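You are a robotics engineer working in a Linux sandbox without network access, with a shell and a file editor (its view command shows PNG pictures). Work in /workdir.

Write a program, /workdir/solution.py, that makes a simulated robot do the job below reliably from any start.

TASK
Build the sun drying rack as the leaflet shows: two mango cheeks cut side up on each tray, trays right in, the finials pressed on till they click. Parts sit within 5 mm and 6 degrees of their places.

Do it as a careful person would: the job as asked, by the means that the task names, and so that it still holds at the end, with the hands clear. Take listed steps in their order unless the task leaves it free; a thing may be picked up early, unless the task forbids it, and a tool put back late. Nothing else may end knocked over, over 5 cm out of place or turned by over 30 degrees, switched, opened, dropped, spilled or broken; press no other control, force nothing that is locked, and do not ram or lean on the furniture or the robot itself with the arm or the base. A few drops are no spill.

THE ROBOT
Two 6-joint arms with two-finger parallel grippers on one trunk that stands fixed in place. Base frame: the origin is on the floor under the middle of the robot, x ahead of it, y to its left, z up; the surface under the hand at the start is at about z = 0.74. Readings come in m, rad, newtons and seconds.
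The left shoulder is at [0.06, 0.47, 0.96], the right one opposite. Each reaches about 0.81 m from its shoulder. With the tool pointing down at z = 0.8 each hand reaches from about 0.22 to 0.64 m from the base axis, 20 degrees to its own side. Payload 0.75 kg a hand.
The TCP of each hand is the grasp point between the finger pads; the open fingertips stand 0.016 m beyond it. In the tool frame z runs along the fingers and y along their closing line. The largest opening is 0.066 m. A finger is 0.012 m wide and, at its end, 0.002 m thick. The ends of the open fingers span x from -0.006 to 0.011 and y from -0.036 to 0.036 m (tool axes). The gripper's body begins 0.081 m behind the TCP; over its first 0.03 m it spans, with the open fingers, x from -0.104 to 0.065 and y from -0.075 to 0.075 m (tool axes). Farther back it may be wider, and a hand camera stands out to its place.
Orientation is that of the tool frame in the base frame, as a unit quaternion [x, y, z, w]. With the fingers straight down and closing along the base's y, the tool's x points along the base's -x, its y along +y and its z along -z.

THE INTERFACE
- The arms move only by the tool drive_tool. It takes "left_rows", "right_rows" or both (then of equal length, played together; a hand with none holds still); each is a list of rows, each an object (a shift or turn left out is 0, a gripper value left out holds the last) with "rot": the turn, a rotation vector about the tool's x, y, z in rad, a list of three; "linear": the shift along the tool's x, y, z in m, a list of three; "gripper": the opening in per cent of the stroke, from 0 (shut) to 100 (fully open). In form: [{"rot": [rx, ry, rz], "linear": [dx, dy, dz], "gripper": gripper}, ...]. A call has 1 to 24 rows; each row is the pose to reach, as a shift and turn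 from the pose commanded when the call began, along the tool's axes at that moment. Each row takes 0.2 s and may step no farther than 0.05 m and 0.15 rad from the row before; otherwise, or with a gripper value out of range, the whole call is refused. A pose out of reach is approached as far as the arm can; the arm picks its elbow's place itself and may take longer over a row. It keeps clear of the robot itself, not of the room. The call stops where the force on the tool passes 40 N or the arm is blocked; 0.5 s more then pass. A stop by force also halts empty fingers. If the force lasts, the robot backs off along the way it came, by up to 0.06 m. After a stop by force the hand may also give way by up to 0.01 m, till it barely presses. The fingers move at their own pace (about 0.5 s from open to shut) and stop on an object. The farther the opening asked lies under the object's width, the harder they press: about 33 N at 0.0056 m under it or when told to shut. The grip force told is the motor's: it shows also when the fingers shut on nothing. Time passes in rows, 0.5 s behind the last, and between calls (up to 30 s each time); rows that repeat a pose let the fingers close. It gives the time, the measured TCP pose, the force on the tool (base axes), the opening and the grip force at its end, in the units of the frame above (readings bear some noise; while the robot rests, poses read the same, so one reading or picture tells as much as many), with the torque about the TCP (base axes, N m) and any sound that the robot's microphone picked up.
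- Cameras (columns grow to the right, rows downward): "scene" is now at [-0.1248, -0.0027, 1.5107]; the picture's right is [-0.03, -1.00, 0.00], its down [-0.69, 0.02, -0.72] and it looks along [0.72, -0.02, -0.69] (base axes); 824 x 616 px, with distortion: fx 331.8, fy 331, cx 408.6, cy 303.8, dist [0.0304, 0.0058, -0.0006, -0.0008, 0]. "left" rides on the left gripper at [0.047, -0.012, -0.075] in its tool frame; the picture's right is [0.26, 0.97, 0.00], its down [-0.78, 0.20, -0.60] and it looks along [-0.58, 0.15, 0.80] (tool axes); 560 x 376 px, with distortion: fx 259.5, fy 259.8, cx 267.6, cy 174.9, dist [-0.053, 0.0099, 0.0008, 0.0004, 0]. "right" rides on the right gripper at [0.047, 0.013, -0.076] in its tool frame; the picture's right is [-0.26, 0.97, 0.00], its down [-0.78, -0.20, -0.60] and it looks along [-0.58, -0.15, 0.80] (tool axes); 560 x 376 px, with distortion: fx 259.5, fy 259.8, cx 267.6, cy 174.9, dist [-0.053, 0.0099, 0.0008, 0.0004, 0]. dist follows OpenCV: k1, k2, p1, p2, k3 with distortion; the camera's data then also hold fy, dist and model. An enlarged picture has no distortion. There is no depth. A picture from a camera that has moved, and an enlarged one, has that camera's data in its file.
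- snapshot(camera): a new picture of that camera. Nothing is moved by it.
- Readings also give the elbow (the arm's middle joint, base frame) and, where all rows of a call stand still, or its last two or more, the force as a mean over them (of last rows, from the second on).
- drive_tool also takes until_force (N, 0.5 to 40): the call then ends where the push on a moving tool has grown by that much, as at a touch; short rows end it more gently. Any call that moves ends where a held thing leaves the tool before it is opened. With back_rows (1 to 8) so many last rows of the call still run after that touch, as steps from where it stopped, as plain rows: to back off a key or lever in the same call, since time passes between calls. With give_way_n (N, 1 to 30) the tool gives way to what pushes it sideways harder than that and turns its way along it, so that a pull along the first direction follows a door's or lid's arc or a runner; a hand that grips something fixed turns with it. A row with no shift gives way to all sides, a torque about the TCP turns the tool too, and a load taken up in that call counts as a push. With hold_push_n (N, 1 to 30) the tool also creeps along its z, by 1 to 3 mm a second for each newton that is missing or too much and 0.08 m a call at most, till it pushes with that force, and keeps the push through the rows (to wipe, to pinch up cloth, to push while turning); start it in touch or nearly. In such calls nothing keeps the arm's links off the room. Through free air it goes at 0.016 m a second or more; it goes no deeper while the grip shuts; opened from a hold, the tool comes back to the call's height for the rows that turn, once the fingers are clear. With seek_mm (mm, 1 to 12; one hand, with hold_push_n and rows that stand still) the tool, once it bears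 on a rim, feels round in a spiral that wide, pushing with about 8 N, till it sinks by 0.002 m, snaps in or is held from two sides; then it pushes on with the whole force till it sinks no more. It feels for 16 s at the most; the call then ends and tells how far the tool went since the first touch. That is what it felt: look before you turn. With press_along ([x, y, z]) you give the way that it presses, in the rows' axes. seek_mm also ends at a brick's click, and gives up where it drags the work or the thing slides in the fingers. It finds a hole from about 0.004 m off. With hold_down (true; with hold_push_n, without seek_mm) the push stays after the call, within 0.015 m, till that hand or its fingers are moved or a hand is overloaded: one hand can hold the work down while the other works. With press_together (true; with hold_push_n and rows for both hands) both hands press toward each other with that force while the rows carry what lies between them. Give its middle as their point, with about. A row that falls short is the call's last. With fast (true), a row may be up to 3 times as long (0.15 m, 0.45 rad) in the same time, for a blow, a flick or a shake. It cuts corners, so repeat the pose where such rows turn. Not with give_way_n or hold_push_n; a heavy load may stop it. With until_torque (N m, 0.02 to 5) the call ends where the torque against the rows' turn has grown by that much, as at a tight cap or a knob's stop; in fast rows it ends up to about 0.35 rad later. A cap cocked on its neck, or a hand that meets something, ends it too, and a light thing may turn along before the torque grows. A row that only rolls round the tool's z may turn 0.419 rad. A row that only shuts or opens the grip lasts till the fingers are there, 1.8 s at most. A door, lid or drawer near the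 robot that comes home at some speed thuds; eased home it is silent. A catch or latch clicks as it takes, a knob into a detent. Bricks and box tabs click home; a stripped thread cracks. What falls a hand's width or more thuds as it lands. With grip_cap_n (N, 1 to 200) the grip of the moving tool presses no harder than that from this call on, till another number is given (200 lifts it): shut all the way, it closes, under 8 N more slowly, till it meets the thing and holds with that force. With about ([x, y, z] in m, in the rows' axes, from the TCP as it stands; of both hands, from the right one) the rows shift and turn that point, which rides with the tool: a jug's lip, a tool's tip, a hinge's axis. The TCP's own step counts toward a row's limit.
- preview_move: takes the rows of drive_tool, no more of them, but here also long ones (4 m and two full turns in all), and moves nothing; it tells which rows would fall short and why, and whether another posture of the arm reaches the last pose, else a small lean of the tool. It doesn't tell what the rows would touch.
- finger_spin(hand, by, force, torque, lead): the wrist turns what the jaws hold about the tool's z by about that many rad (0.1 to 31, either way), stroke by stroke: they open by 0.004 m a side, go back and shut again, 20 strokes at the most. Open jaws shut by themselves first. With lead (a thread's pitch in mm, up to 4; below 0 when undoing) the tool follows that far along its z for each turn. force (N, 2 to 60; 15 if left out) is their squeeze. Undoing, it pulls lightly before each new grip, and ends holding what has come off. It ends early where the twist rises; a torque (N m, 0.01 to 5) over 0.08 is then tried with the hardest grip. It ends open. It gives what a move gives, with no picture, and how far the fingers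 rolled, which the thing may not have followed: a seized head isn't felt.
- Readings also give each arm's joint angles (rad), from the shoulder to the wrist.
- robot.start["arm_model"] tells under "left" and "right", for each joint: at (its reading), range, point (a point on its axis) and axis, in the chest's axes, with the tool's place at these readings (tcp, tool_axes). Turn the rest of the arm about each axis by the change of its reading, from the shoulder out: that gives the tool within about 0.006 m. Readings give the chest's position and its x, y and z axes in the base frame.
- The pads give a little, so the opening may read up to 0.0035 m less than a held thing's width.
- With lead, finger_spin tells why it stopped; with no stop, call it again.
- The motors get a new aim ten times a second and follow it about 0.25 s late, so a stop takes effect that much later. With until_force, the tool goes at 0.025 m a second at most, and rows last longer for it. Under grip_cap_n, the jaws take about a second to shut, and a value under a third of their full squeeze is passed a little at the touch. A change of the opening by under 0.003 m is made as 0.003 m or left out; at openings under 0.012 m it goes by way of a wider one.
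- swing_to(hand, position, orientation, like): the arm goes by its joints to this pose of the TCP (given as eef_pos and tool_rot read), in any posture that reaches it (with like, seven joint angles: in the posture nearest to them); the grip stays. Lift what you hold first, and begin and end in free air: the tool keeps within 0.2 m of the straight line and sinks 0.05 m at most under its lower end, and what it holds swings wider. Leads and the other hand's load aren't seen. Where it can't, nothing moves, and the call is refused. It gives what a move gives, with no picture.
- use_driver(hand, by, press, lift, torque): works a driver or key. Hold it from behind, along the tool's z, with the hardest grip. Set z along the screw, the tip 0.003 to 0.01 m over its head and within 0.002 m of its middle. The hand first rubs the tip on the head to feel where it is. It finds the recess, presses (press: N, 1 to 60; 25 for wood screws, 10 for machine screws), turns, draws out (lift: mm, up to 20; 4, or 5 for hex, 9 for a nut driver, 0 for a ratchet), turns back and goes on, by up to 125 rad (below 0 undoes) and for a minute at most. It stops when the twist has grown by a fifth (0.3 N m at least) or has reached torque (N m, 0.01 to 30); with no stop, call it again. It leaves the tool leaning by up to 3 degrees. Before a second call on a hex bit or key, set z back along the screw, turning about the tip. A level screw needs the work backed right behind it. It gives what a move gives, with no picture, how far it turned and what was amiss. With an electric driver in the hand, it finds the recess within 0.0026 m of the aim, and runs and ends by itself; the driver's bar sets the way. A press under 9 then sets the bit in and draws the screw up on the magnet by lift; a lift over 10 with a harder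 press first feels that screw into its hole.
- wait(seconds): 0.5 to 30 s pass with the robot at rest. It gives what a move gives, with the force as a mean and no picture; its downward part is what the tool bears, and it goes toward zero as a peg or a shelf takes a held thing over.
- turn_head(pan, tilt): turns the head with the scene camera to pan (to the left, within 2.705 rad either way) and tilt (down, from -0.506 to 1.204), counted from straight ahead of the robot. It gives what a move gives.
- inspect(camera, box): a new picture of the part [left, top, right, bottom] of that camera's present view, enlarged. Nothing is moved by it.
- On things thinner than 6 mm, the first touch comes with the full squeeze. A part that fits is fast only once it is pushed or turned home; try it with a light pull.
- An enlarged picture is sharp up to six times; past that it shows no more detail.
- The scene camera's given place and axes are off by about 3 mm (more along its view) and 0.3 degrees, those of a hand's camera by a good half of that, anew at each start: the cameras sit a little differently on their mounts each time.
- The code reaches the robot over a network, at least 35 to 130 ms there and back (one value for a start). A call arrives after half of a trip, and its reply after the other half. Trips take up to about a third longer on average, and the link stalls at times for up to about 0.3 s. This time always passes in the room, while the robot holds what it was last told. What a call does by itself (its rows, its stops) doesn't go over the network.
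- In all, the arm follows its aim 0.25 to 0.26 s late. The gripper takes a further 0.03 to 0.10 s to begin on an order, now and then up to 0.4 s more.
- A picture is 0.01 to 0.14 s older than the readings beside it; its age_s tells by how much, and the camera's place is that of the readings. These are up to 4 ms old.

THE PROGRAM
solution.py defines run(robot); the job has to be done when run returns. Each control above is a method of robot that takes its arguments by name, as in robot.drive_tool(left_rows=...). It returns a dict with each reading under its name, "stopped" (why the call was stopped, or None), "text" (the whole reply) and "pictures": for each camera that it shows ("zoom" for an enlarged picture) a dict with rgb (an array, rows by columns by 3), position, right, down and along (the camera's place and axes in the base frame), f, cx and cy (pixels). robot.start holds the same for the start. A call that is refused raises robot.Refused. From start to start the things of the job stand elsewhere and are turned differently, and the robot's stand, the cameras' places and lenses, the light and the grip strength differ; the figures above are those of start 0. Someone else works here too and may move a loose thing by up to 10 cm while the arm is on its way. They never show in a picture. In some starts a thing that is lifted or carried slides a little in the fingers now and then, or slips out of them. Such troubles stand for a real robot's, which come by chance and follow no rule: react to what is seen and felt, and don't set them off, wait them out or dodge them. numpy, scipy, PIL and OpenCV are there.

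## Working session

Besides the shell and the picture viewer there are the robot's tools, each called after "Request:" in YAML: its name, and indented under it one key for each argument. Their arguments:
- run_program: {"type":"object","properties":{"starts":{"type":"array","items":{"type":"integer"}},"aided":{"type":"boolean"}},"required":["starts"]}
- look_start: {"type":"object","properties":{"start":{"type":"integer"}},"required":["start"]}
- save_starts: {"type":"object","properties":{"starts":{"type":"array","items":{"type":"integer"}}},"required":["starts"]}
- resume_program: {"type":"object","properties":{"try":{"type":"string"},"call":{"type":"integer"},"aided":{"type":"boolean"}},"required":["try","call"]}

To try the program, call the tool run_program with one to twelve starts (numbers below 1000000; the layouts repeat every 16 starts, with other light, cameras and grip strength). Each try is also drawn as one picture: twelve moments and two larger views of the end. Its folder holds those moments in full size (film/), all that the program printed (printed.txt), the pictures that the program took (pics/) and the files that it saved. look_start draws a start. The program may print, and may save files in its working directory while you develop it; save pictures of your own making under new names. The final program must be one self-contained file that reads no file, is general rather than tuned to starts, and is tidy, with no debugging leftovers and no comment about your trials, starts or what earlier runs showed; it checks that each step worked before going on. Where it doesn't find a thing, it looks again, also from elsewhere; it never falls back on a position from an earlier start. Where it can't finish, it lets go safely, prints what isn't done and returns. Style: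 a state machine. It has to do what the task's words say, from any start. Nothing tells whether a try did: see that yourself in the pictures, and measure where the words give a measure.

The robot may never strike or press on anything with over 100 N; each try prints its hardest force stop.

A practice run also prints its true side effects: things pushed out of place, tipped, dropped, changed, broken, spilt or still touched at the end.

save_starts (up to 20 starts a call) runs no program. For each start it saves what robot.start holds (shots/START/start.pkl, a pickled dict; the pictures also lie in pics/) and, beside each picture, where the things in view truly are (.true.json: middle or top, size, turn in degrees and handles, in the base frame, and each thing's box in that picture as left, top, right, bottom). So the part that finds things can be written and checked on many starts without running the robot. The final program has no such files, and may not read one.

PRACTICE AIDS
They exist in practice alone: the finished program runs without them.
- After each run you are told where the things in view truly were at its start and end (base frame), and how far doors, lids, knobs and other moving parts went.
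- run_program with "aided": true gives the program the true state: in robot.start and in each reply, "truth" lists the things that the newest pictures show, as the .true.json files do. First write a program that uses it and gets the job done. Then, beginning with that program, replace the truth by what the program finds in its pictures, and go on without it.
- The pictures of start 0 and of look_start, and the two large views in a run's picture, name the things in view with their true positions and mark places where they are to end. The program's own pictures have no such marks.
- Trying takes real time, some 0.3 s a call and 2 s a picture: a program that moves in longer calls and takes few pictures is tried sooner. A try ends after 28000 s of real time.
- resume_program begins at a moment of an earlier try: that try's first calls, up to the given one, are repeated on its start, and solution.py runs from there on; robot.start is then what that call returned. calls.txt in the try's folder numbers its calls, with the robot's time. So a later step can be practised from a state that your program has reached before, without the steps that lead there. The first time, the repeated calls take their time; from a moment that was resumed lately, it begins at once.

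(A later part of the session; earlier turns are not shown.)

View /workdir/runs/005_start12/film.png

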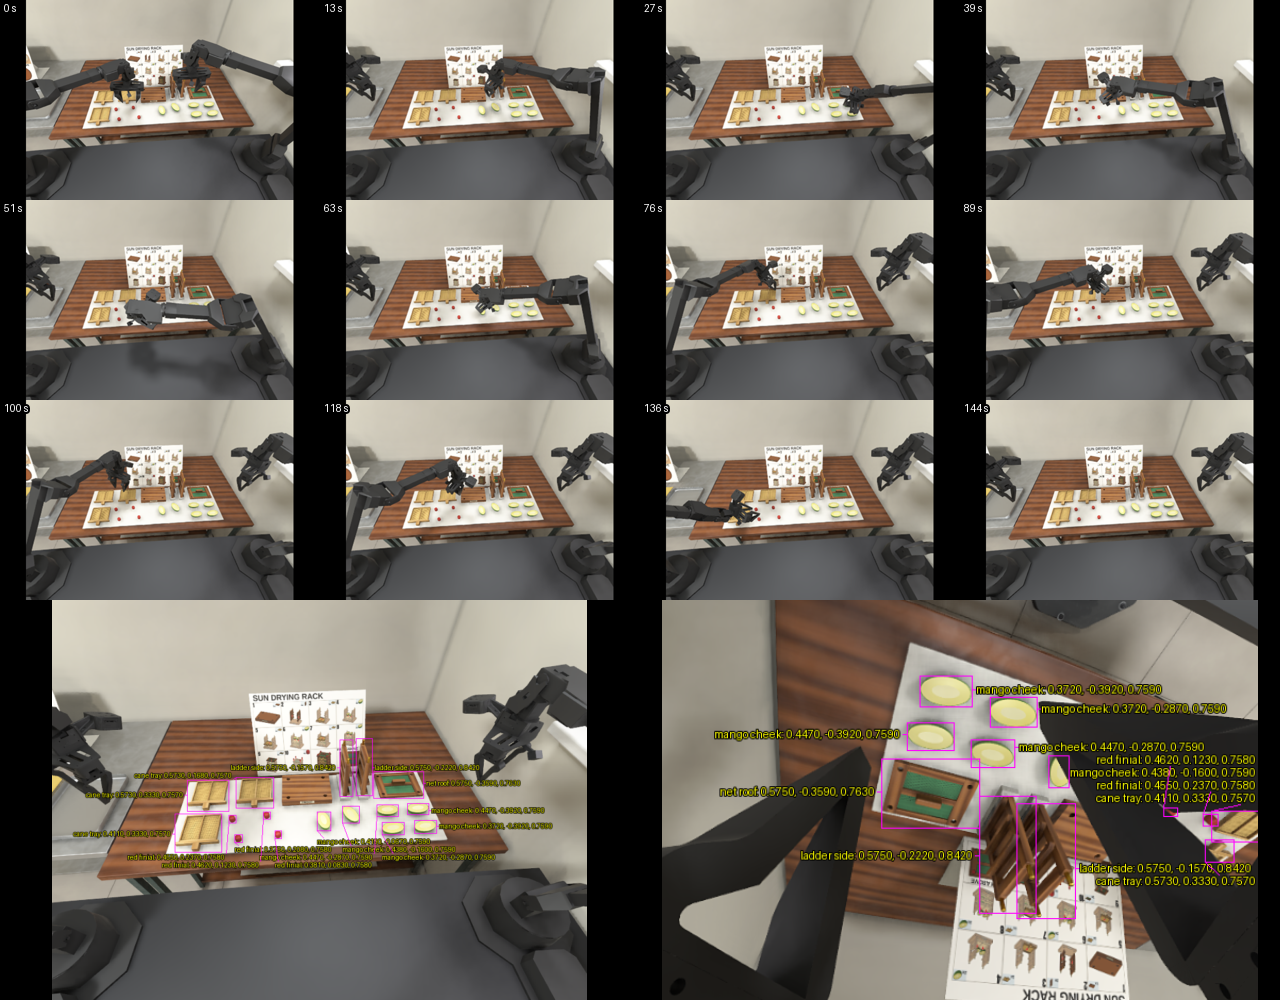

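```bash
cd /workdir && ls -la && cat kin.py mlib.py coll.py
```

```text
total 730016
drwxr-xr-x  6 agent agent      4096 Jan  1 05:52 .
drwxr-xr-x 22 root  root       4096 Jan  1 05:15 ..
-rw-r--r--  1 agent agent 405643333 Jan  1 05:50 cal1.pkl
-rw-r--r--  1 agent agent       963 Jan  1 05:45 coll.py
-rw-r--r--  1 agent agent       659 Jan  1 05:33 geo.py
-rw-r--r--  1 agent agent      1796 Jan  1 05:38 kin.py
-rw-r--r--  1 agent agent      2567 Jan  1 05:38 mlib.py
-rw-r--r--  1 agent agent      2542 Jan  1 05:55 parts0.py
drwxr-xr-x  2 agent agent      4096 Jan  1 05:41 pics
drwxr-xr-x  8 agent agent      4096 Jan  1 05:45 runs
drwxr-xr-x 18 agent agent      4096 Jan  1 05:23 shots
-rw-r--r--  1 agent agent      6493 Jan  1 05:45 solution.py
drwxr-xr-x  3 agent agent      4096 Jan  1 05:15 start0
-rw-r--r--  1 agent agent       559 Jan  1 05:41 t1.py
-rw-r--r--  1 agent agent      1349 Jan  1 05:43 t2.py
-rw-r--r--  1 agent agent      2435 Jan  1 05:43 t3.py
-rw-r--r--  1 agent agent      3007 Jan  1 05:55 t3b.py
-rw-r--r--  1 agent agent      2244 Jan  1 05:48 t4.py
-rw-r--r--  1 agent agent       471 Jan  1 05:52 t5.py
-rw-r--r--  1 agent agent      2099 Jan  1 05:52 t6.py
-rw-r--r--  1 agent agent       525 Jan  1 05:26 tile.py
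-rw-r--r--  1 agent agent 103495767 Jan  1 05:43 views1.pkl
-rw-r--r--  1 agent agent 238283626 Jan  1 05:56 views2.pkl
-rw-r--r--  1 agent agent      9257 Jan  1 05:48 vis.py
import numpy as np
from scipy.spatial.transform import Rotation as Rot
np.set_printoptions(precision=4,suppress=True,linewidth=160)
UPPER,KNEE,FORE,HAND=0.30594,0.1974,0.300,0.1998
SIDE={'left':1,'right':-1}
def rx(a): c,s=np.cos(a),np.sin(a); return np.array([[1,0,0],[0,c,-s],[0,s,c]])
def ry(a): c,s=np.cos(a),np.sin(a); return np.array([[c,0,s],[0,1,0],[-s,0,c]])
def rz(a): c,s=np.cos(a),np.sin(a); return np.array([[c,-s,0],[s,c,0],[0,0,1]])
def pose(R=np.eye(3),p=(0,0,0)):
    T=np.eye(4);T[:3,:3]=R;T[:3,3]=p;return T
def inv(T): return pose(T[:3,:3].T,-T[:3,:3].T@T[:3,3])
def rotvec(R): return Rot.from_matrix(R).as_rotvec()
def expm(w): return Rot.from_rotvec(w).as_matrix()
def shoulder(h): return np.array([0.06,0.47*SIDE[h],0.96])
def fk(h,q):
    A=rz(q[0]); F=A@ry(q[1]+q[2])
    w=shoulder(h)+A@ry(q[1]+KNEE)[:,2]*UPPER+F[:,2]*FORE
    R=F@rz(q[3])@ry(q[4])@rz(q[5])
    return pose(R,w+R[:,2]*HAND)
def ik(h,T,flip=False):
    w=T[:3,3]-T[:3,2]*HAND-shoulder(h); d=np.linalg.norm(w)
    c=(d*d-UPPER**2-FORE**2)/(2*UPPER*FORE)
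    if abs(c)>=1: return None
    e=np.arccos(c); az=np.arctan2(w[1],w[0])
    s=np.arctan2(np.hypot(w[0],w[1]),w[2])-np.arctan2(FORE*np.sin(e),UPPER+FORE*np.cos(e))
    M=(rz(az)@ry(s+e)).T@T[:3,:3]; k=-1 if flip else 1
    return np.array([az,s-KNEE,e+KNEE,np.arctan2(k*M[1,2],k*M[0,2]),k*np.arccos(np.clip(M[2,2],-1,1)),np.arctan2(k*M[2,1],-k*M[2,0])])
def qread(h,r):
    j=r[h+'_joint angles']; m=-SIDE[h]
    return np.array([m*j[0],j[1],j[3],m*j[4],j[5],m*j[6]])
def tread(h,r): return pose(Rot.from_quat(r[h+'_tool_rot']).as_matrix(),r[h+'_eef_pos'])
def ori(yaw=0,lean=0,spin=0):
    return rz(np.radians(yaw))@ry(np.pi-np.radians(lean))@rz(np.radians(spin))
def campose(p): return pose(np.c_[p['right'],p['down'],p['along']],p['position'])
import pickle
MOUNT={'left':pose(expm([-0.5445,-0.4185,1.265]),[0.0468,-0.0127,-0.075]),'right':pose(expm([-0.450,-0.582,1.760]),[0.046,0.0122,-0.0757])}
def aim(h,cam,target,off=24):
    d=np.array(target)-cam; yaw=np.degrees(np.arctan2(d[1],d[0])); el=np.degrees(np.arctan2(np.hypot(d[0],d[1]),-d[2]))
    R=ori(yaw,el-off); return pose(R,np.array(cam)-R@MOUNT[h][:3,3])
def ok(q): return q is not None and 0.5<q[2]<2.9 and -1.7<q[1]<1.15 and abs(q[3])<2.9 and -1.7<q[4]<2.1 and abs(q[5])<2.9
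class Bot:
    def __init__(s,robot):
        s.r=robot; s.last=robot.start; s.log=[]; s.moves=[]
        s.cmd={h:tread(h,s.last) for h in SIDE}
    def rows(s,h,Ts,grip=None,**kw):
        for i in range(0,len(Ts),24):
            rows=[]
            for T in Ts[i:i+24]:
                D=inv(s.cmd[h])@T; rows.append({'linear':D[:3,3].tolist(),'rot':rotvec(D[:3,:3]).tolist()})
                if grip is not None: rows[-1]['gripper']=grip
            s.last=s.r.drive_tool(**{h+'_rows':rows},**kw); s.cmd[h]=T
            s.moves.append((h,T,{k:v for k,v in s.last.items() if k!='pictures'}))
            extra=[x for x in s.last['text'].split('\n') if not x.startswith(('left_','right_','chest','head','t:')) and 'joints allow' not in x]
            if extra: print(extra)
    def go(s,h,T,grip=None,hold=0,quiet=False):
        q0=ik(h,s.cmd[h]); q1=ik(h,T)
        if not ok(q1): print('unreachable',h,T[:3,3],q1); return False
        n=1
        while True:
            Ts=[fk(h,q0+(q1-q0)*k/n) for k in range(n+1)]
            if all(np.linalg.norm(a[:3,3]-b[:3,3])<0.045 and np.linalg.norm(rotvec(a[:3,:3].T@b[:3,:3]))<0.14 for a,b in zip(Ts,Ts[1:])) and np.abs(q1-q0).max()/n<0.2: break
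            n+=1
        s.rows(h,Ts[1:]+[Ts[-1]]*hold,grip)
        if not quiet: s.rep(h)
        return True
    def rep(s,h):
        M=tread(h,s.last); T=s.cmd[h]
        print(h[0],'t',s.last['t'],T[:3,3].round(3),'err',((M-T)[:3,3]*1e3).round(1),'dq',((qread(h,s.last)-ik(h,T))*1e3).round(),s.last['stopped'] or '')
    def shot(s,cam,box=None,tag=''):
        r=s.r.snapshot(camera=cam) if box is None else s.r.inspect(camera=cam,box=list(map(float,box)))
        p=list(r['pictures'].values())[0]
        s.log.append(dict(tag=tag,cam=cam,pic=p,read={k:v for k,v in s.last.items() if k not in('pictures',)},truth=r.get('truth')))
        return p
    def save(s): pickle.dump((s.log,s.moves),open('log.pkl','wb'))
def proj(p,X):
    d=np.array(X)-p['position']; z=d@p['along']
    return np.array([p['cx']+p['f']*(d@p['right'])/z,p['cy']+p['f']*(d@p['down'])/z])
def hand_balls(opening):
    B=[]
    for s in(-1,1):
        o=opening/2
        B+=[(0.002,s*(o+.001),0.013,.004),(0.002,s*(o+.002),0.002,.007)]
        for z,w,t in((-.012,.006,.005),(-.028,.012,.008),(-.046,.018,.011),(-.066,.014,.013)):
            B+=[(0.002+k*w,s*(o+t),z,max(t,.007)) for k in(-1,1)]
    B+=[(x,y,-.098,.02) for x in(-.008,.008) for y in np.linspace(-.058,.058,5)]
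    B+=[(.052,0,-.08,.02),(-.05,0,-.125,.018),(-.087,0,-.116,.032),(0,0,-.14,.035),(0,0,-.2,.05)]
    return np.array(B)
def balls(h,q,opening=.066):
    T=fk(h,q); B=hand_balls(opening); w=T[:3,3]-T[:3,2]*HAND
    e=shoulder(h)+rz(q[0])@ry(q[1]+KNEE)[:,2]*UPPER
    arm=[(*(w+(e-w)*t),.04) for t in np.linspace(.15,1,6)]
    return np.r_[np.c_[B[:,:3]@T[:3,:3].T+T[:3,3],B[:,3]],arm]
def gap(B,boxes):
    d=np.maximum(boxes[None,:,0::2]-B[:,None,:3],B[:,None,:3]-boxes[None,:,1::2])
    return (np.linalg.norm(np.maximum(d,0),axis=2)+np.minimum(d.max(2),0)-B[:,3:]).min()
```

```bash
cd /workdir && cat vis.py parts0.py
```

```text
import cv2
from kin import *
from scipy.spatial.transform import Rotation as Rot
def apply(T,P): return np.asarray(P)@T[:3,:3].T+T[:3,3]
def planar(x,y,z,yaw): return pose(rz(yaw),(x,y,z))
class Picture:
    def __init__(s,d):
        s.rgb=d['rgb']; s.h,s.w=s.rgb.shape[:2]
        s.f=np.array([d['f'],d.get('fy',d['f'])]); s.c=np.array([d['cx'],d['cy']]); s.dist=np.array(d.get('dist',[0]*5),float)
        U,_,V=np.linalg.svd(np.c_[d['right'],d['down'],d['along']]); s.given=pose(U@V,d['position']); s.T=s.given.copy()
        s.img=cv2.GaussianBlur(np.log(s.rgb.astype(np.float32)+25),(0,0),0.7)
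    def pixels(s,X):
        z=np.maximum(X[...,2],1e-3); x=X[...,0]/z; y=X[...,1]/z; r=np.minimum(x*x+y*y,3.0); k1,k2,p1,p2,_=s.dist
        g=1+k1*r+k2*r*r
        return np.stack([x*g+2*p1*x*y+p2*(r+2*x*x),y*g+p1*(r+2*y*y)+2*p2*x*y],-1)*s.f+s.c+PIX
    def project(s,P): return s.pixels(apply(inv(s.T),P))
    def rays(s,uv):
        n=((np.asarray(uv,float)-s.c-PIX)/s.f).reshape(-1,1,2)
        n=cv2.undistortPoints(n,np.eye(3),s.dist).reshape(-1,2)
        return np.c_[n,np.ones(len(n))]@s.T[:3,:3].T
    def on_plane(s,uv,val,ax=2):
        d=s.rays(uv); return s.T[:3,3]+d*((val-s.T[ax,3])/d[:,ax])[:,None]
PIX=-0.5
class Shape:
    """boxes (x0,x1,y0,y1,z0,z1[,bevel]); rods (x,y,r,z0,z1); rings (x,y,z,a,b)"""
    def __init__(s,boxes=(),rods=(),rings=(),cores=(),step=0.004):
        s.lo=np.array([b[0:6:2] for b in list(boxes)+list(cores)]+[(x-.8*r,y-.8*r,a) for x,y,r,a,b in rods]).reshape(-1,3)
        s.hi=np.array([b[1:6:2] for b in list(boxes)+list(cores)]+[(x+.8*r,y+.8*r,b) for x,y,r,a,b in rods]).reshape(-1,3)
        E=np.eye(3); rows=[]
        for i,b in enumerate(boxes):
            r=b[6] if len(b)>6 else 0.0
            for ax in range(3):
                j,k=[a for a in range(3) if a!=ax]; L=s.hi[i,ax]-s.lo[i,ax]
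                n=max(1,int(round((L-0.002)/step)))
                for sj in(-1,1):
                    for sk in(-1,1):
                        for t in (np.arange(n)+.5)/n:
                            p=np.zeros(3); p[ax]=s.lo[i,ax]+0.001+t*(L-0.002)
                            p[j]=(s.hi if sj>0 else s.lo)[i,j]; p[k]=(s.hi if sk>0 else s.lo)[i,k]
                            a,c=sj*E[j],sk*E[k]
                            if s.inside(p+3e-4*(a-c)) or s.inside(p+3e-4*(c-a)): continue
                            rows.append((p-r*(a+c),E[ax],a,c,r,0,(i,ax,sj,sk)))
        for i,(x,y,r,a,b) in enumerate(rods):
            n=max(2,int(round((b-a)/step*2)))
            for t in (np.arange(n)+1)/(n+1):
                for sg in(-1,1): rows.append(((x,y,a+t*(b-a)),sg*E[2],E[0]*0,E[0]*0,r,1,(100+i,0,sg,0)))
        for i,(x,y,z,a,b) in enumerate(rings):
            n=max(16,int(np.pi*(a+b)/step))
            for t in np.arange(n)*2*np.pi/n:
                tn=np.array([-a*np.sin(t),b*np.cos(t),0])
                rows.append(((x+a*np.cos(t),y+b*np.sin(t),z),tn/np.linalg.norm(tn),E[2],-E[2]*0,0,2,(200+i,0,0,0)))
        s.P,s.t,s.n1,s.n2,s.r,s.kind,s.id=[np.array(c) for c in zip(*rows)]
    def inside(s,p): return bool(np.any(np.all((p>s.lo)&(p<s.hi),1)))
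    def outline(s,eye):
        v=eye-s.P; v/=np.linalg.norm(v,axis=1)[:,None]
        f1=(v*s.n1).sum(1); f2=(v*s.n2).sum(1)
        m=np.cross(s.t,v); ln=np.linalg.norm(m,axis=1); m/=np.maximum(ln,1e-9)[:,None]
        box=s.kind==0; crease=box&(f1>0)&(f2>0)
        m[box&((m*(s.n1+s.n2)).sum(1)<0)]*=-1
        m[crease]=(s.n1+s.n2)[crease]*0.7071
        keep=np.where(box,np.maximum(f1,f2)>0.03,np.where(s.kind==2,f1>0.15,True))&(ln>0.15)
        return s.P+m*s.r[:,None],keep,crease
    def blocks(s,P,eye):
        if not len(s.lo): return np.zeros(len(P),bool)
        d=eye-P; L=np.linalg.norm(d,axis=1); d=d/L[:,None]; d=np.where(np.abs(d)<1e-9,1e-9,d)
        a=(s.lo[None]+3e-4-P[:,None])/d[:,None]; b=(s.hi[None]-3e-4-P[:,None])/d[:,None]
        t0=np.minimum(a,b).max(2); t1=np.maximum(a,b).min(2)
        return ((t1>np.maximum(t0,0)+0.0015)&(t0<L[:,None])).any(1)
def samples(pic,scene,which=None,creases=False,mask=None):
    """visible edge points of scene=[(shape,T)]: world points, tangents, part index, sample index"""
    eye=pic.T[:3,3]; out=[]
    for i,(sh,T) in enumerate(scene):
        if which is not None and i not in which: continue
        P,keep,cr=sh.outline(apply(inv(T),eye))
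        if not creases: keep&=~cr
        W=apply(T,P); X=apply(inv(pic.T),W); uv=pic.pixels(X)
        keep&=(X[:,2]>0.02)&(uv>3).all(1)&(uv[:,0]<pic.w-4)&(uv[:,1]<pic.h-4)&(np.hypot(X[:,0],X[:,1])<1.7*X[:,2])
        idx=np.flatnonzero(keep)
        if mask is not None: idx=idx[~mask[uv[idx,1].astype(int),uv[idx,0].astype(int)]]
        for s2,T2 in scene:
            if len(idx): J=inv(T2); idx=idx[~s2.blocks(apply(J,W[idx]),apply(J,eye))]
        out.append((W[idx],sh.t[idx]@T[:3,:3].T,np.full(len(idx),i),idx))
    return [np.concatenate(c) for c in zip(*out)]
def normals(pic,W,t):
    uv=pic.project(W); d=pic.project(W+t*1e-4)-uv; d/=np.linalg.norm(d,axis=1)[:,None]+1e-12
    return uv,d,np.c_[-d[:,1],d[:,0]]
def find_edges(pic,uv,d,n,reach):
    off=np.arange(-np.ceil(reach)-1.5,np.ceil(reach)+1.6,0.5); prof=0
    for a in(-1.2,0,1.2):
        q=(uv[:,None]+off[None,:,None]*n[:,None]+a*d[:,None]).astype(np.float32)
        prof=prof+cv2.remap(pic.img,q[...,0],q[...,1],cv2.INTER_LINEAR,borderMode=cv2.BORDER_REPLICATE)/3
    g=prof[:,2:]-prof[:,:-2]; mean=g.mean(2,keepdims=True)
    g=np.sqrt(mean[...,0]**2+4*((g-mean)**2).mean(2)); off=off[1:-1]
    peak=(g[:,1:-1]>=g[:,:-2])&(g[:,1:-1]>g[:,2:])&(g[:,1:-1]>0.03)
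    sc=np.where(peak,np.minimum(g[:,1:-1],0.25)*np.exp(-0.5*(off[1:-1]/(0.7*reach))**2),0)
    k=sc.argmax(1)+1; i=np.arange(len(k)); a,b,c=g[i,k-1],g[i,k],g[i,k+1]
    return off[k]+0.25*(a-c)/np.minimum(a-2*b+c,-1e-6),np.where(sc.max(1)>0,b,0)
def twist(v): return pose(expm(v[3:]),v[:3])
def refine_cam(pic,scene,mask=None,reaches=(8,8,5,5,3,3,2,2),prior=(0.02,0.1),creases=False):
    for rch in reaches:
        W,t,_,_=samples(pic,scene,mask=mask,creases=creases)
        uv,d,n=normals(pic,W,t); e,g=find_edges(pic,uv,d,n,rch)
        X=apply(inv(pic.T),W)
        J=np.stack([((pic.pixels(apply(inv(twist(v)),X))-uv)*n).sum(1)/1e-5 for v in np.eye(6)*1e-5],1)
        x=np.zeros(6); w0=np.minimum(g/0.12,1)
        for _ in range(4):
            r=e-J@x; w=w0/(1+(r/(0.25*rch))**2)
            x=np.linalg.solve(J.T@(J*w[:,None])+np.diag(np.repeat(np.array(prior)**-2.,3)),J.T@(w*e))
        pic.T=pic.T@twist(x)
    r=e-J@x
    return float((w0*np.exp(-0.5*(r/0.7)**2)).mean()),len(r)
def overlay(pic,scene,path=None,k=2,mask=None,creases=True,rot=False,crop=None):
    im=cv2.resize(pic.rgb,None,fx=k,fy=k,interpolation=cv2.INTER_CUBIC)
    W,t,_,_=samples(pic,scene,mask=mask,creases=creases)
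    for u,v in (pic.project(W)+.5)*k-.5: cv2.circle(im,(int(u*16),int(v*16)),14,(0,255,255),-1,cv2.LINE_AA,4)
    if crop is not None: im=im[crop[1]*k:crop[3]*k,crop[0]*k:crop[2]*k]
    if rot: im=np.ascontiguousarray(np.rot90(im,2))
    if path: cv2.imwrite(path,im[...,::-1])
    return im
MOUNT={'left':pose(expm([-0.5445,-0.4185,1.265]),[0.0468,-0.0127,-0.075]),'right':pose(expm([-0.450,-0.582,1.760]),[0.046,0.0122,-0.0757])}
FINGER=np.array([(x,y,z) for xs,ys,z in (((-0.004,0.008),(0,0.002),0.016),((-0.024,0.027),(0.003,0.021),-0.046),((-0.02,0.025),(0.005,0.024),-0.075)) for x in xs for y in ys])
def finger_mask(pic,h,opening,grow=0.002):
    m=np.zeros((pic.h,pic.w),np.uint8); J=inv(MOUNT[h])
    for sg in(-1,1):
        V=FINGER*[1,sg,1]+[0,sg*opening/2,0]
        P=np.concatenate([V[i]+np.linspace(0,1,12)[:,None]*(V[j]-V[i]) for i in range(12) for j in range(i)])
        X=apply(J,P); X=X[(X[:,2]>0.006)&(np.hypot(X[:,0],X[:,1])<1.73*X[:,2])]
        cv2.fillConvexPoly(m,cv2.convexHull(np.clip(pic.pixels(X),-2e4,2e4).astype(np.int32)),1)
    k=int(grow/0.09*pic.f[0])*2+1
    return cv2.dilate(m,cv2.getStructuringElement(cv2.MORPH_ELLIPSE,(k,k)))>0
def colours(pic):
    """per-pixel colour relative to the white mat"""
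    c=cv2.GaussianBlur(pic.rgb.astype(np.float32),(0,0),0.8)+2; v=c.mean(2)
    grey=(c.min(2)>0.72*c.max(2)); top=np.percentile(v[grey],90) if grey.sum()>200 else 200
    sel=grey&(v>0.6*top)&(c.max(2)<250)
    white=np.median(c[sel]/v[sel][:,None],0) if sel.sum()>200 else np.ones(3)
    c=c/white
    return c[...,1]/c[...,0],c[...,2]/c[...,1],c.max(2)/top
def blobs(pic,mask):
    gr,bg,v=colours(pic); out=[]
    for kind,m in(('finial',(gr<0.42)&(bg>0.78)&(v>0.25)),('cheek',(gr>0.915)&(gr<1.12)&(bg<0.87)&(v>0.55))):
        m=cv2.morphologyEx(m.astype(np.uint8),cv2.MORPH_OPEN,np.ones((3,3)))
        for c in cv2.findContours(m,cv2.RETR_EXTERNAL,cv2.CHAIN_APPROX_NONE)[0]:
            c=c[:,0]; hull=cv2.convexHull(c); A=cv2.contourArea(hull)
            if A<25 or c.min()<2 or c[:,0].max()>pic.w-3 or c[:,1].max()>pic.h-3 or mask[c[:,1],c[:,0]].any(): continue
            W=pic.on_plane(hull[:,0],0.758 if kind=='finial' else 0.77)[:,:2].astype(np.float32)
            M=cv2.moments(W*1000); area=M['m00']
            if area<1: continue
            ctr=np.array([M['m10'],M['m01']])/area/1000
            out.append((kind,ctr,area,pic.project(np.r_[ctr,0.758 if kind=='finial' else 0.77]),cv2.contourArea(c)/A))
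    return out
from vis import *
D=dict(bx=.066,by=.088,bh=.020,hx=.046,hy=.065,hr=.006,
 px=.008,py=.007,z0=.016,z1=.163,pr=.0038,l1=.0285,ls=.045,lt=.007,lw=.017,ru=.008,rd=.008,rt=.007,tr=.017,lx=.050,
 hox=.062,hoy=.018,hoh=.016,hoc=-.002,
 rx=.060,ry=.078,rh=.0095,rr=.005,rbx=.046,rby=.052,rmx=.0075,khx=.0065,khy=.024,
 ty=.0565,tb=.0695,tf=-.0375,tbf=-.0455,th=.011,tbh=.014,tw=.004,ky=.009,k0=.0,k1=.018,td=.002,tdh=.009,tfl=.003,tfw=.006,
 mx0=.3305,mx1=.647,my0=-.456,my1=.422,ca=.021,cb=.037,fr=.010,ox=0.,oy=-.002)
def build(D):
    g=type('G',(),D); S={}
    holes=[(a*g.hx,b*g.hy) for a in(-1,1) for b in(-1,1)]
    S['base']=Shape([(g.ox-g.bx,g.ox+g.bx,g.oy-g.by,g.oy+g.by,0,g.bh)],rings=[(x+g.ox,y+g.oy,g.bh,g.hr,g.hr) for x,y in holes])
    B=[(a*g.hx-g.px,a*g.hx+g.px,-g.py,g.py,g.z0,g.z1,.001) for a in(-1,1)]+[(-g.hx+g.px,g.hx-g.px,-g.rt,g.rt,g.z1-g.tr,g.z1,.001)]
    for k in range(3):
        z=g.l1+k*g.ls
        B+=[(-g.hx+g.px,g.hx-g.px,-g.rt,g.rt,z-g.rd,z+g.ru,.001),(-g.lx,g.lx,-g.lw,-g.rt,z-g.lt,z)]
    S['side']=Shape(B,rods=[(a*g.hx,0,g.pr,g.z1,.185) for a in(-1,1)])
    S['holder']=Shape([(-g.hox,g.hox,g.hoc-g.hoy,g.hoc+g.hoy,0,g.hoh)])
    S['roof']=Shape([(-g.rx,g.rx,-g.ry,-g.rby,0,g.rh),(-g.rx,g.rx,g.rby,g.ry,0,g.rh),(-g.rx,-g.rbx,-g.rby,g.rby,0,g.rh),(g.rbx,g.rx,-g.rby,g.rby,0,g.rh),(-g.rmx,g.rmx,-g.rby,g.rby,0,g.rh),(-g.khx,g.khx,-g.khy,g.khy,g.rh,.030,.002)],rings=[(x,y,g.rh,g.rr,g.rr) for x,y in holes],cores=[(-g.rx,g.rx,-g.ry,g.ry,0,.004)])
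    S['tray']=Shape([(g.tf,g.tb,-g.ty,-g.ty+g.tw,0,g.th),(g.tf,g.tb,g.ty-g.tw,g.ty,0,g.th),(g.tb-g.tw,g.tb,-g.ty+g.tw,g.ty-g.tw,0,g.th),(g.tf,g.tf+g.tfw,-g.ty+g.tw,g.ty-g.tw,0,g.th),(g.tf+g.tfw,g.tb-g.tw,-g.td,g.td,0,g.tdh),(g.tbf,g.tf,-.065,.065,0,g.tbh,.001),(-.0695,g.tbf,-g.ky,g.ky,g.k0,g.k1,.002)],cores=[(g.tf,g.tb,-g.ty,g.ty,0,g.tfl)])
    S['mat']=Shape([(g.mx0,g.mx1,g.my0,g.my1,-.008,0)],step=0.01)
    S['cheek']=Shape(rings=[(0,0,.022,g.ca,g.cb)],cores=[(-.014,.014,-.025,.025,0,.02)])
    S['finial']=Shape(rods=[(0,0,g.fr,0.001,.014)])
    return S
def scene12(S,truth,b=(0.575,-0.018)):
    sc=[(S['base'],planar(b[0],b[1],.748,0)),(S['mat'],planar(b[0]-.575,b[1]+.018,.748,0))]
    for y in(-.134,-.199): sc+=[(S['side'],planar(b[0],b[1]+y,.750,0)),(S['holder'],planar(b[0],b[1]+y,.748,0))]
    for t in truth:
        n=t['name'].split()[-1]; x,y,z=t['centre']; a=np.radians(t['yaw'])
        if n in('tray','roof'): sc.append((S[n],planar(x,y,.748,a+np.pi/2)))
        if n in('cheek','finial'): sc.append((S[n],planar(x,y,.748,a)))
    return sc
```

View /workdir/start0/pics/000_scene.png

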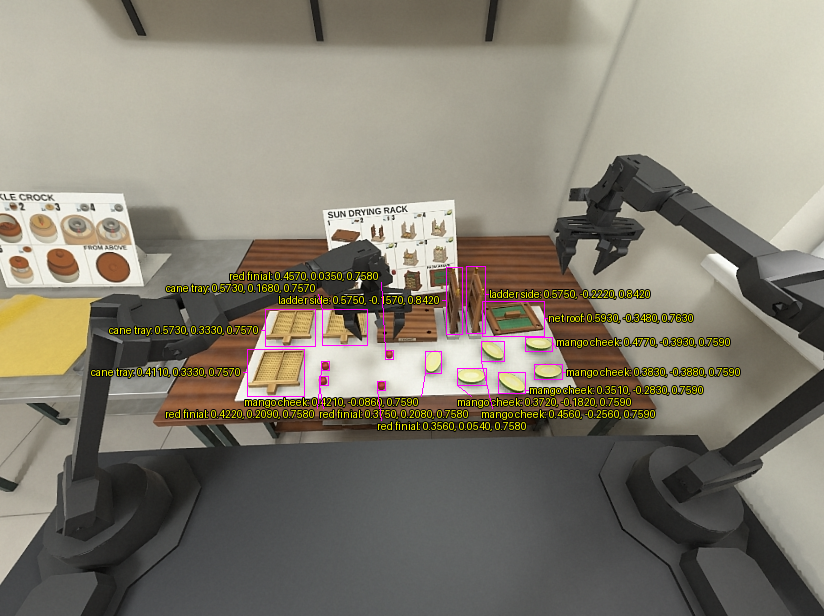

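```bash
cd /workdir && ls runs/* | head -60; ls pics; ls runs/004_start12/pics | head -80; cat t3b.py; cat shots/12/pics/000_scene.true.json | head -50
```

```text
runs/002_start12:
calls.txt
film
film.png
pics
printed.txt
solution.py

runs/003_start12:
calls.txt
film
film.png
log.pkl
pics
printed.txt
solution.py

runs/004_start12:
calls.txt
film
film.png
log.pkl
pics
printed.txt
solution.py

runs/005_start12:
calls.txt
film
film.png
log.pkl
pics
printed.txt
solution.py

runs/005_start3:
calls.txt
film
film.png
log.pkl
pics
printed.txt
solution.py

runs/005_start8:
calls.txt
film
film.png
log.pkl
pics
printed.txt
solution.py
a.png
b.png
o009.png
o010.png
o011.png
sheet0.png
sheet1.png
sheet2.png
sheet3.png
v_base.png
v_basez.png
v_cheekF.png
v_cheekFz.png
v_cheekS.png
v_cheekSz.png
v_fin.png
v_finz.png
v_ladF.png
v_ladFz.png
v_ladL.png
v_ladLz.png
v_ladR.png
v_ladRF.png
v_ladRFz.png
v_ladRz.png
v_roofF.png
v_roofFz.png
v_roofT.png
v_roofTz.png
v_trayF.png
v_trayFz.png
v_trayS.png
v_traySz.png
v_trayT.png
v_trayTz.png
000_left.json
000_left.png
000_right.json
000_right.png
000_scene.json
000_scene.png
005_right.json
005_right.png
006_zoom.json
006_zoom.png
011_right.json
011_right.png
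012_zoom.json
012_zoom.png
017_right.json
017_right.png
018_zoom.json
018_zoom.png
022_right.json
022_right.png
023_zoom.json
023_zoom.png
028_right.json
028_right.png
029_zoom.json
029_zoom.png
034_right.json
034_right.png
035_zoom.json
035_zoom.png
040_right.json
040_right.png
041_zoom.json
041_zoom.png
048_left.json
048_left.png
049_zoom.json
049_zoom.png
054_left.json
054_left.png
055_zoom.json
055_zoom.png
060_left.json
060_left.png
061_zoom.json
061_zoom.png
066_left.json
066_left.png
067_zoom.json
067_zoom.png
072_left.json
072_left.png
073_zoom.json
073_zoom.png
078_left.json
078_left.png
079_zoom.json
079_zoom.png
from parts0 import *
import pickle,json
truth=json.load(open('shots/12/pics/000_scene.true.json'))['things']

G=pickle.load(open('views1.pkl','rb')); C=pickle.load(open('cal1.pkl','rb'))
X={'right':np.r_[np.radians([.4,.5,-.3,.4,-.3,-1.9]),.0014,-.0028,-.0016,np.radians([-.4,-.2,-.7])],'left':np.r_[np.radians([.8,-.1,-.4,-.4,3.1,2.]),.0045,.0005,.0017,np.radians([.1,-.6,.7])]}
sc=scene12(build(D),truth)
for k,(tag,ps) in enumerate(G[:-1]):
    h='right' if k<6 else 'left'; p,m=ps[0]
    p.T=fk(h,ik(h,p.given@inv(MOUNT[h]))+X[h][:6])@twist(X[h][6:])@MOUNT[h]
    print(tag,refine_cam(p,sc,m,reaches=(6,6,4,3,2,2),prior=(.003,.02))); ps[1][0].T=p.T.copy()
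for h in SIDE: G+=[(h,[(p,m)]) for p,m,l,s in C[12,h][0]]

keys=[k for k in D if k not in('z0','tfl','lx')]; D0=dict(D)
def pts(S,sc,pic,pi,idx):
    W=np.zeros((len(pi),3))
    for i,(sh,T) in enumerate(sc):
        m=pi==i
        if m.any(): W[m]=apply(T,sh.outline(apply(inv(T),pic.T[:3,3]))[0][idx[m]])
    return W
def remap(sh,sh2):
    # same samples on changed dimensions: shift by edge id
    d={}
    for k,i in enumerate(map(tuple,sh2.id)): d.setdefault(i,[]).append(k)
    o=type('x',(),{})(); import copy; o=copy.copy(sh); o.P=sh.P.copy(); o.r=sh.r.copy(); c={}
    for k,i in enumerate(map(tuple,sh.id)):
        j=c.get(i,0); c[i]=j+1
        if i in d:
            kk=d[i][min(j,len(d[i])-1)]; dp=sh2.P[kk]-sh.P[k]
            if sh.kind[k]==0: dp-=sh.t[k]*(dp@sh.t[k])
            if np.abs(dp).max()<3e-5: o.P[k]+=dp; o.r[k]=sh2.r[kk]
    return o
for it,rch in enumerate((4,3,3,2.5,2,2)):
    S=build(D); sc=scene12(S,truth); SD=[]
    for k in keys:
        S2=build({**D,k:D[k]+1e-5}); SD.append(scene12({n:remap(S[n],S2[n]) for n in S},truth))
    N=len(keys)+6*len(G); H=np.zeros((N,N)); b=np.zeros(N); tot=[]
    for gi,(tag,ps) in enumerate(G):
        for pic,m in ps:
            W,t,pi,idx=samples(pic,sc,mask=m,creases=True)
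            cr=np.array([0]*len(pi),bool)
            for i,(sh,T) in enumerate(sc): cr[pi==i]=sh.outline(apply(inv(T),pic.T[:3,3]))[2][idx[pi==i]]
            uv,d,n=normals(pic,W,t); e,g=find_edges(pic,uv,d,n,rch); X=apply(inv(pic.T),W)
            J=np.zeros((len(e),N))
            for a,v in enumerate(np.eye(6)*1e-5): J[:,len(keys)+6*gi+a]=-((pic.pixels(apply(inv(twist(v)),X))-uv)*n).sum(1)/-1e-5
            for a,s2 in enumerate(SD): J[:,a]=((pic.project(pts(None,s2,pic,pi,idx))-uv)*n).sum(1)/1e-5
            w=np.minimum(g/.12,1)/(1+(e/(.35*rch))**2)*np.where(cr,.3,1)
            H+=J.T@(J*w[:,None]); b+=J.T@(w*e); tot.append((np.minimum(g/.12,1)*np.exp(-.5*(e/.7)**2))[~cr].mean())
    H+=np.diag(np.r_[np.full(len(keys),.0001**-2),np.tile(np.repeat([.005**-2,.02**-2],3),len(G))])
    x=np.linalg.solve(H,b)*1.3
    for a,k in enumerate(keys): D[k]+=x[a]
    for gi,(tag,ps) in enumerate(G):
        for pic,m in ps: pic.T=pic.T@twist(x[len(keys)+6*gi:][:6])
    print(it,np.mean(tot))
print({k:round(float(D[k])*1e3,1) for k in D})
pickle.dump((G,D),open('views2.pkl','wb'))
{"time_s": 0.0, "things": [{"name": "ladder side", "centre": [0.575, -0.157, 0.842], "size": [0.024, 0.108, 0.185], "yaw": -90.0, "tilt": 0, "foot_top_z": [0.75, 0.935], "box": [443, 215, 463, 302]}, {"name": "ladder side", "centre": [0.575, -0.222, 0.842], "size": [0.024, 0.108, 0.185], "yaw": -90.0, "tilt": 0, "foot_top_z": [0.75, 0.935], "box": [472, 217, 493, 301]}, {"name": "cane tray", "centre": [0.573, 0.168, 0.757], "size": [0.13, 0.139, 0.018], "yaw": -90.0, "tilt": 0, "foot_top_z": [0.748, 0.766], "box": [283, 280, 339, 320]}, {"name": "mango cheek", "centre": [0.419, -0.067, 0.759], "size": [0.042, 0.074, 0.022], "yaw": -78.0, "tilt": 0, "foot_top_z": [0.748, 0.77], "box": [408, 326, 429,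 355]}, {"name": "mango cheek", "centre": [0.438, -0.16, 0.759], "size": [0.042, 0.074, 0.022], "yaw": -63.0, "tilt": 0, "foot_top_z": [0.748, 0.77], "box": [447, 317, 473, 343]}, {"name": "cane tray", "centre": [0.573, 0.333, 0.757], "size": [0.13, 0.139, 0.018], "yaw": -90.0, "tilt": 0, "foot_top_z": [0.748, 0.766], "box": [208, 277, 271, 325]}, {"name": "mango cheek", "centre": [0.372, -0.287, 0.759], "size": [0.042, 0.074, 0.022], "yaw": 5.0, "tilt": 0, "foot_top_z": [0.748, 0.77], "box": [508, 342, 542, 361]}, {"name": "mango cheek", "centre": [0.447, -0.287, 0.759], "size": [0.042, 0.074, 0.022], "yaw": 0.0, "tilt": 0, "foot_top_z": [0.748, 0.77], "box": [500, 315, 533, 333]}, {"name": "cane tray", "centre": [0.411, 0.333, 0.757], "size": [0.13, 0.139, 0.018], "yaw": -90.0, "tilt": 0, "foot_top_z": [0.748, 0.766], "box": [189, 329, 261, 388]}, {"name": "mango cheek", "centre": [0.372, -0.392, 0.759], "size": [0.042, 0.074, 0.022], "yaw": 10.0, "tilt": 0, "foot_top_z": [0.748, 0.77], "box": [558, 339, 592, 359]}, {"name": "mango cheek", "centre": [0.447, -0.392, 0.759], "size": [0.042, 0.074, 0.022], "yaw": 5.0, "tilt": 0, "foot_top_z": [0.748, 0.77], "box": [547, 313, 580, 330]}, {"name": "net roof", "centre": [0.575, -0.359, 0.763], "size": [0.156, 0.12, 0.03], "yaw": -90.0, "tilt": 0, "foot_top_z": [0.748, 0.778], "box": [495, 264, 572, 305]}, {"name": "red finial", "centre": [0.375, 0.208, 0.758], "size": [0.02, 0.02, 0.02], "yaw": -90.0, "tilt": 0, "foot_top_z": [0.748, 0.768], "box": [281, 361, 293, 373]}, {"name": "red finial", "centre": [0.455, 0.237, 0.758], "size": [0.02, 0.02, 0.02], "yaw": -58.0, "tilt": 0, "foot_top_z": [0.748, 0.768], "box": [272, 331, 283, 343]}, {"name": "red finial", "centre": [0.381, 0.083, 0.758], "size": [0.02, 0.02, 0.02], "yaw":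 162.0, "tilt": 0, "foot_top_z": [0.748, 0.768], "box": [343, 355, 353, 367]}, {"name": "red finial", "centre": [0.462, 0.123, 0.758], "size": [0.02, 0.02, 0.02], "yaw": 39.0, "tilt": 0, "foot_top_z": [0.748, 0.768], "box": [325, 326, 336, 337]}]}
```

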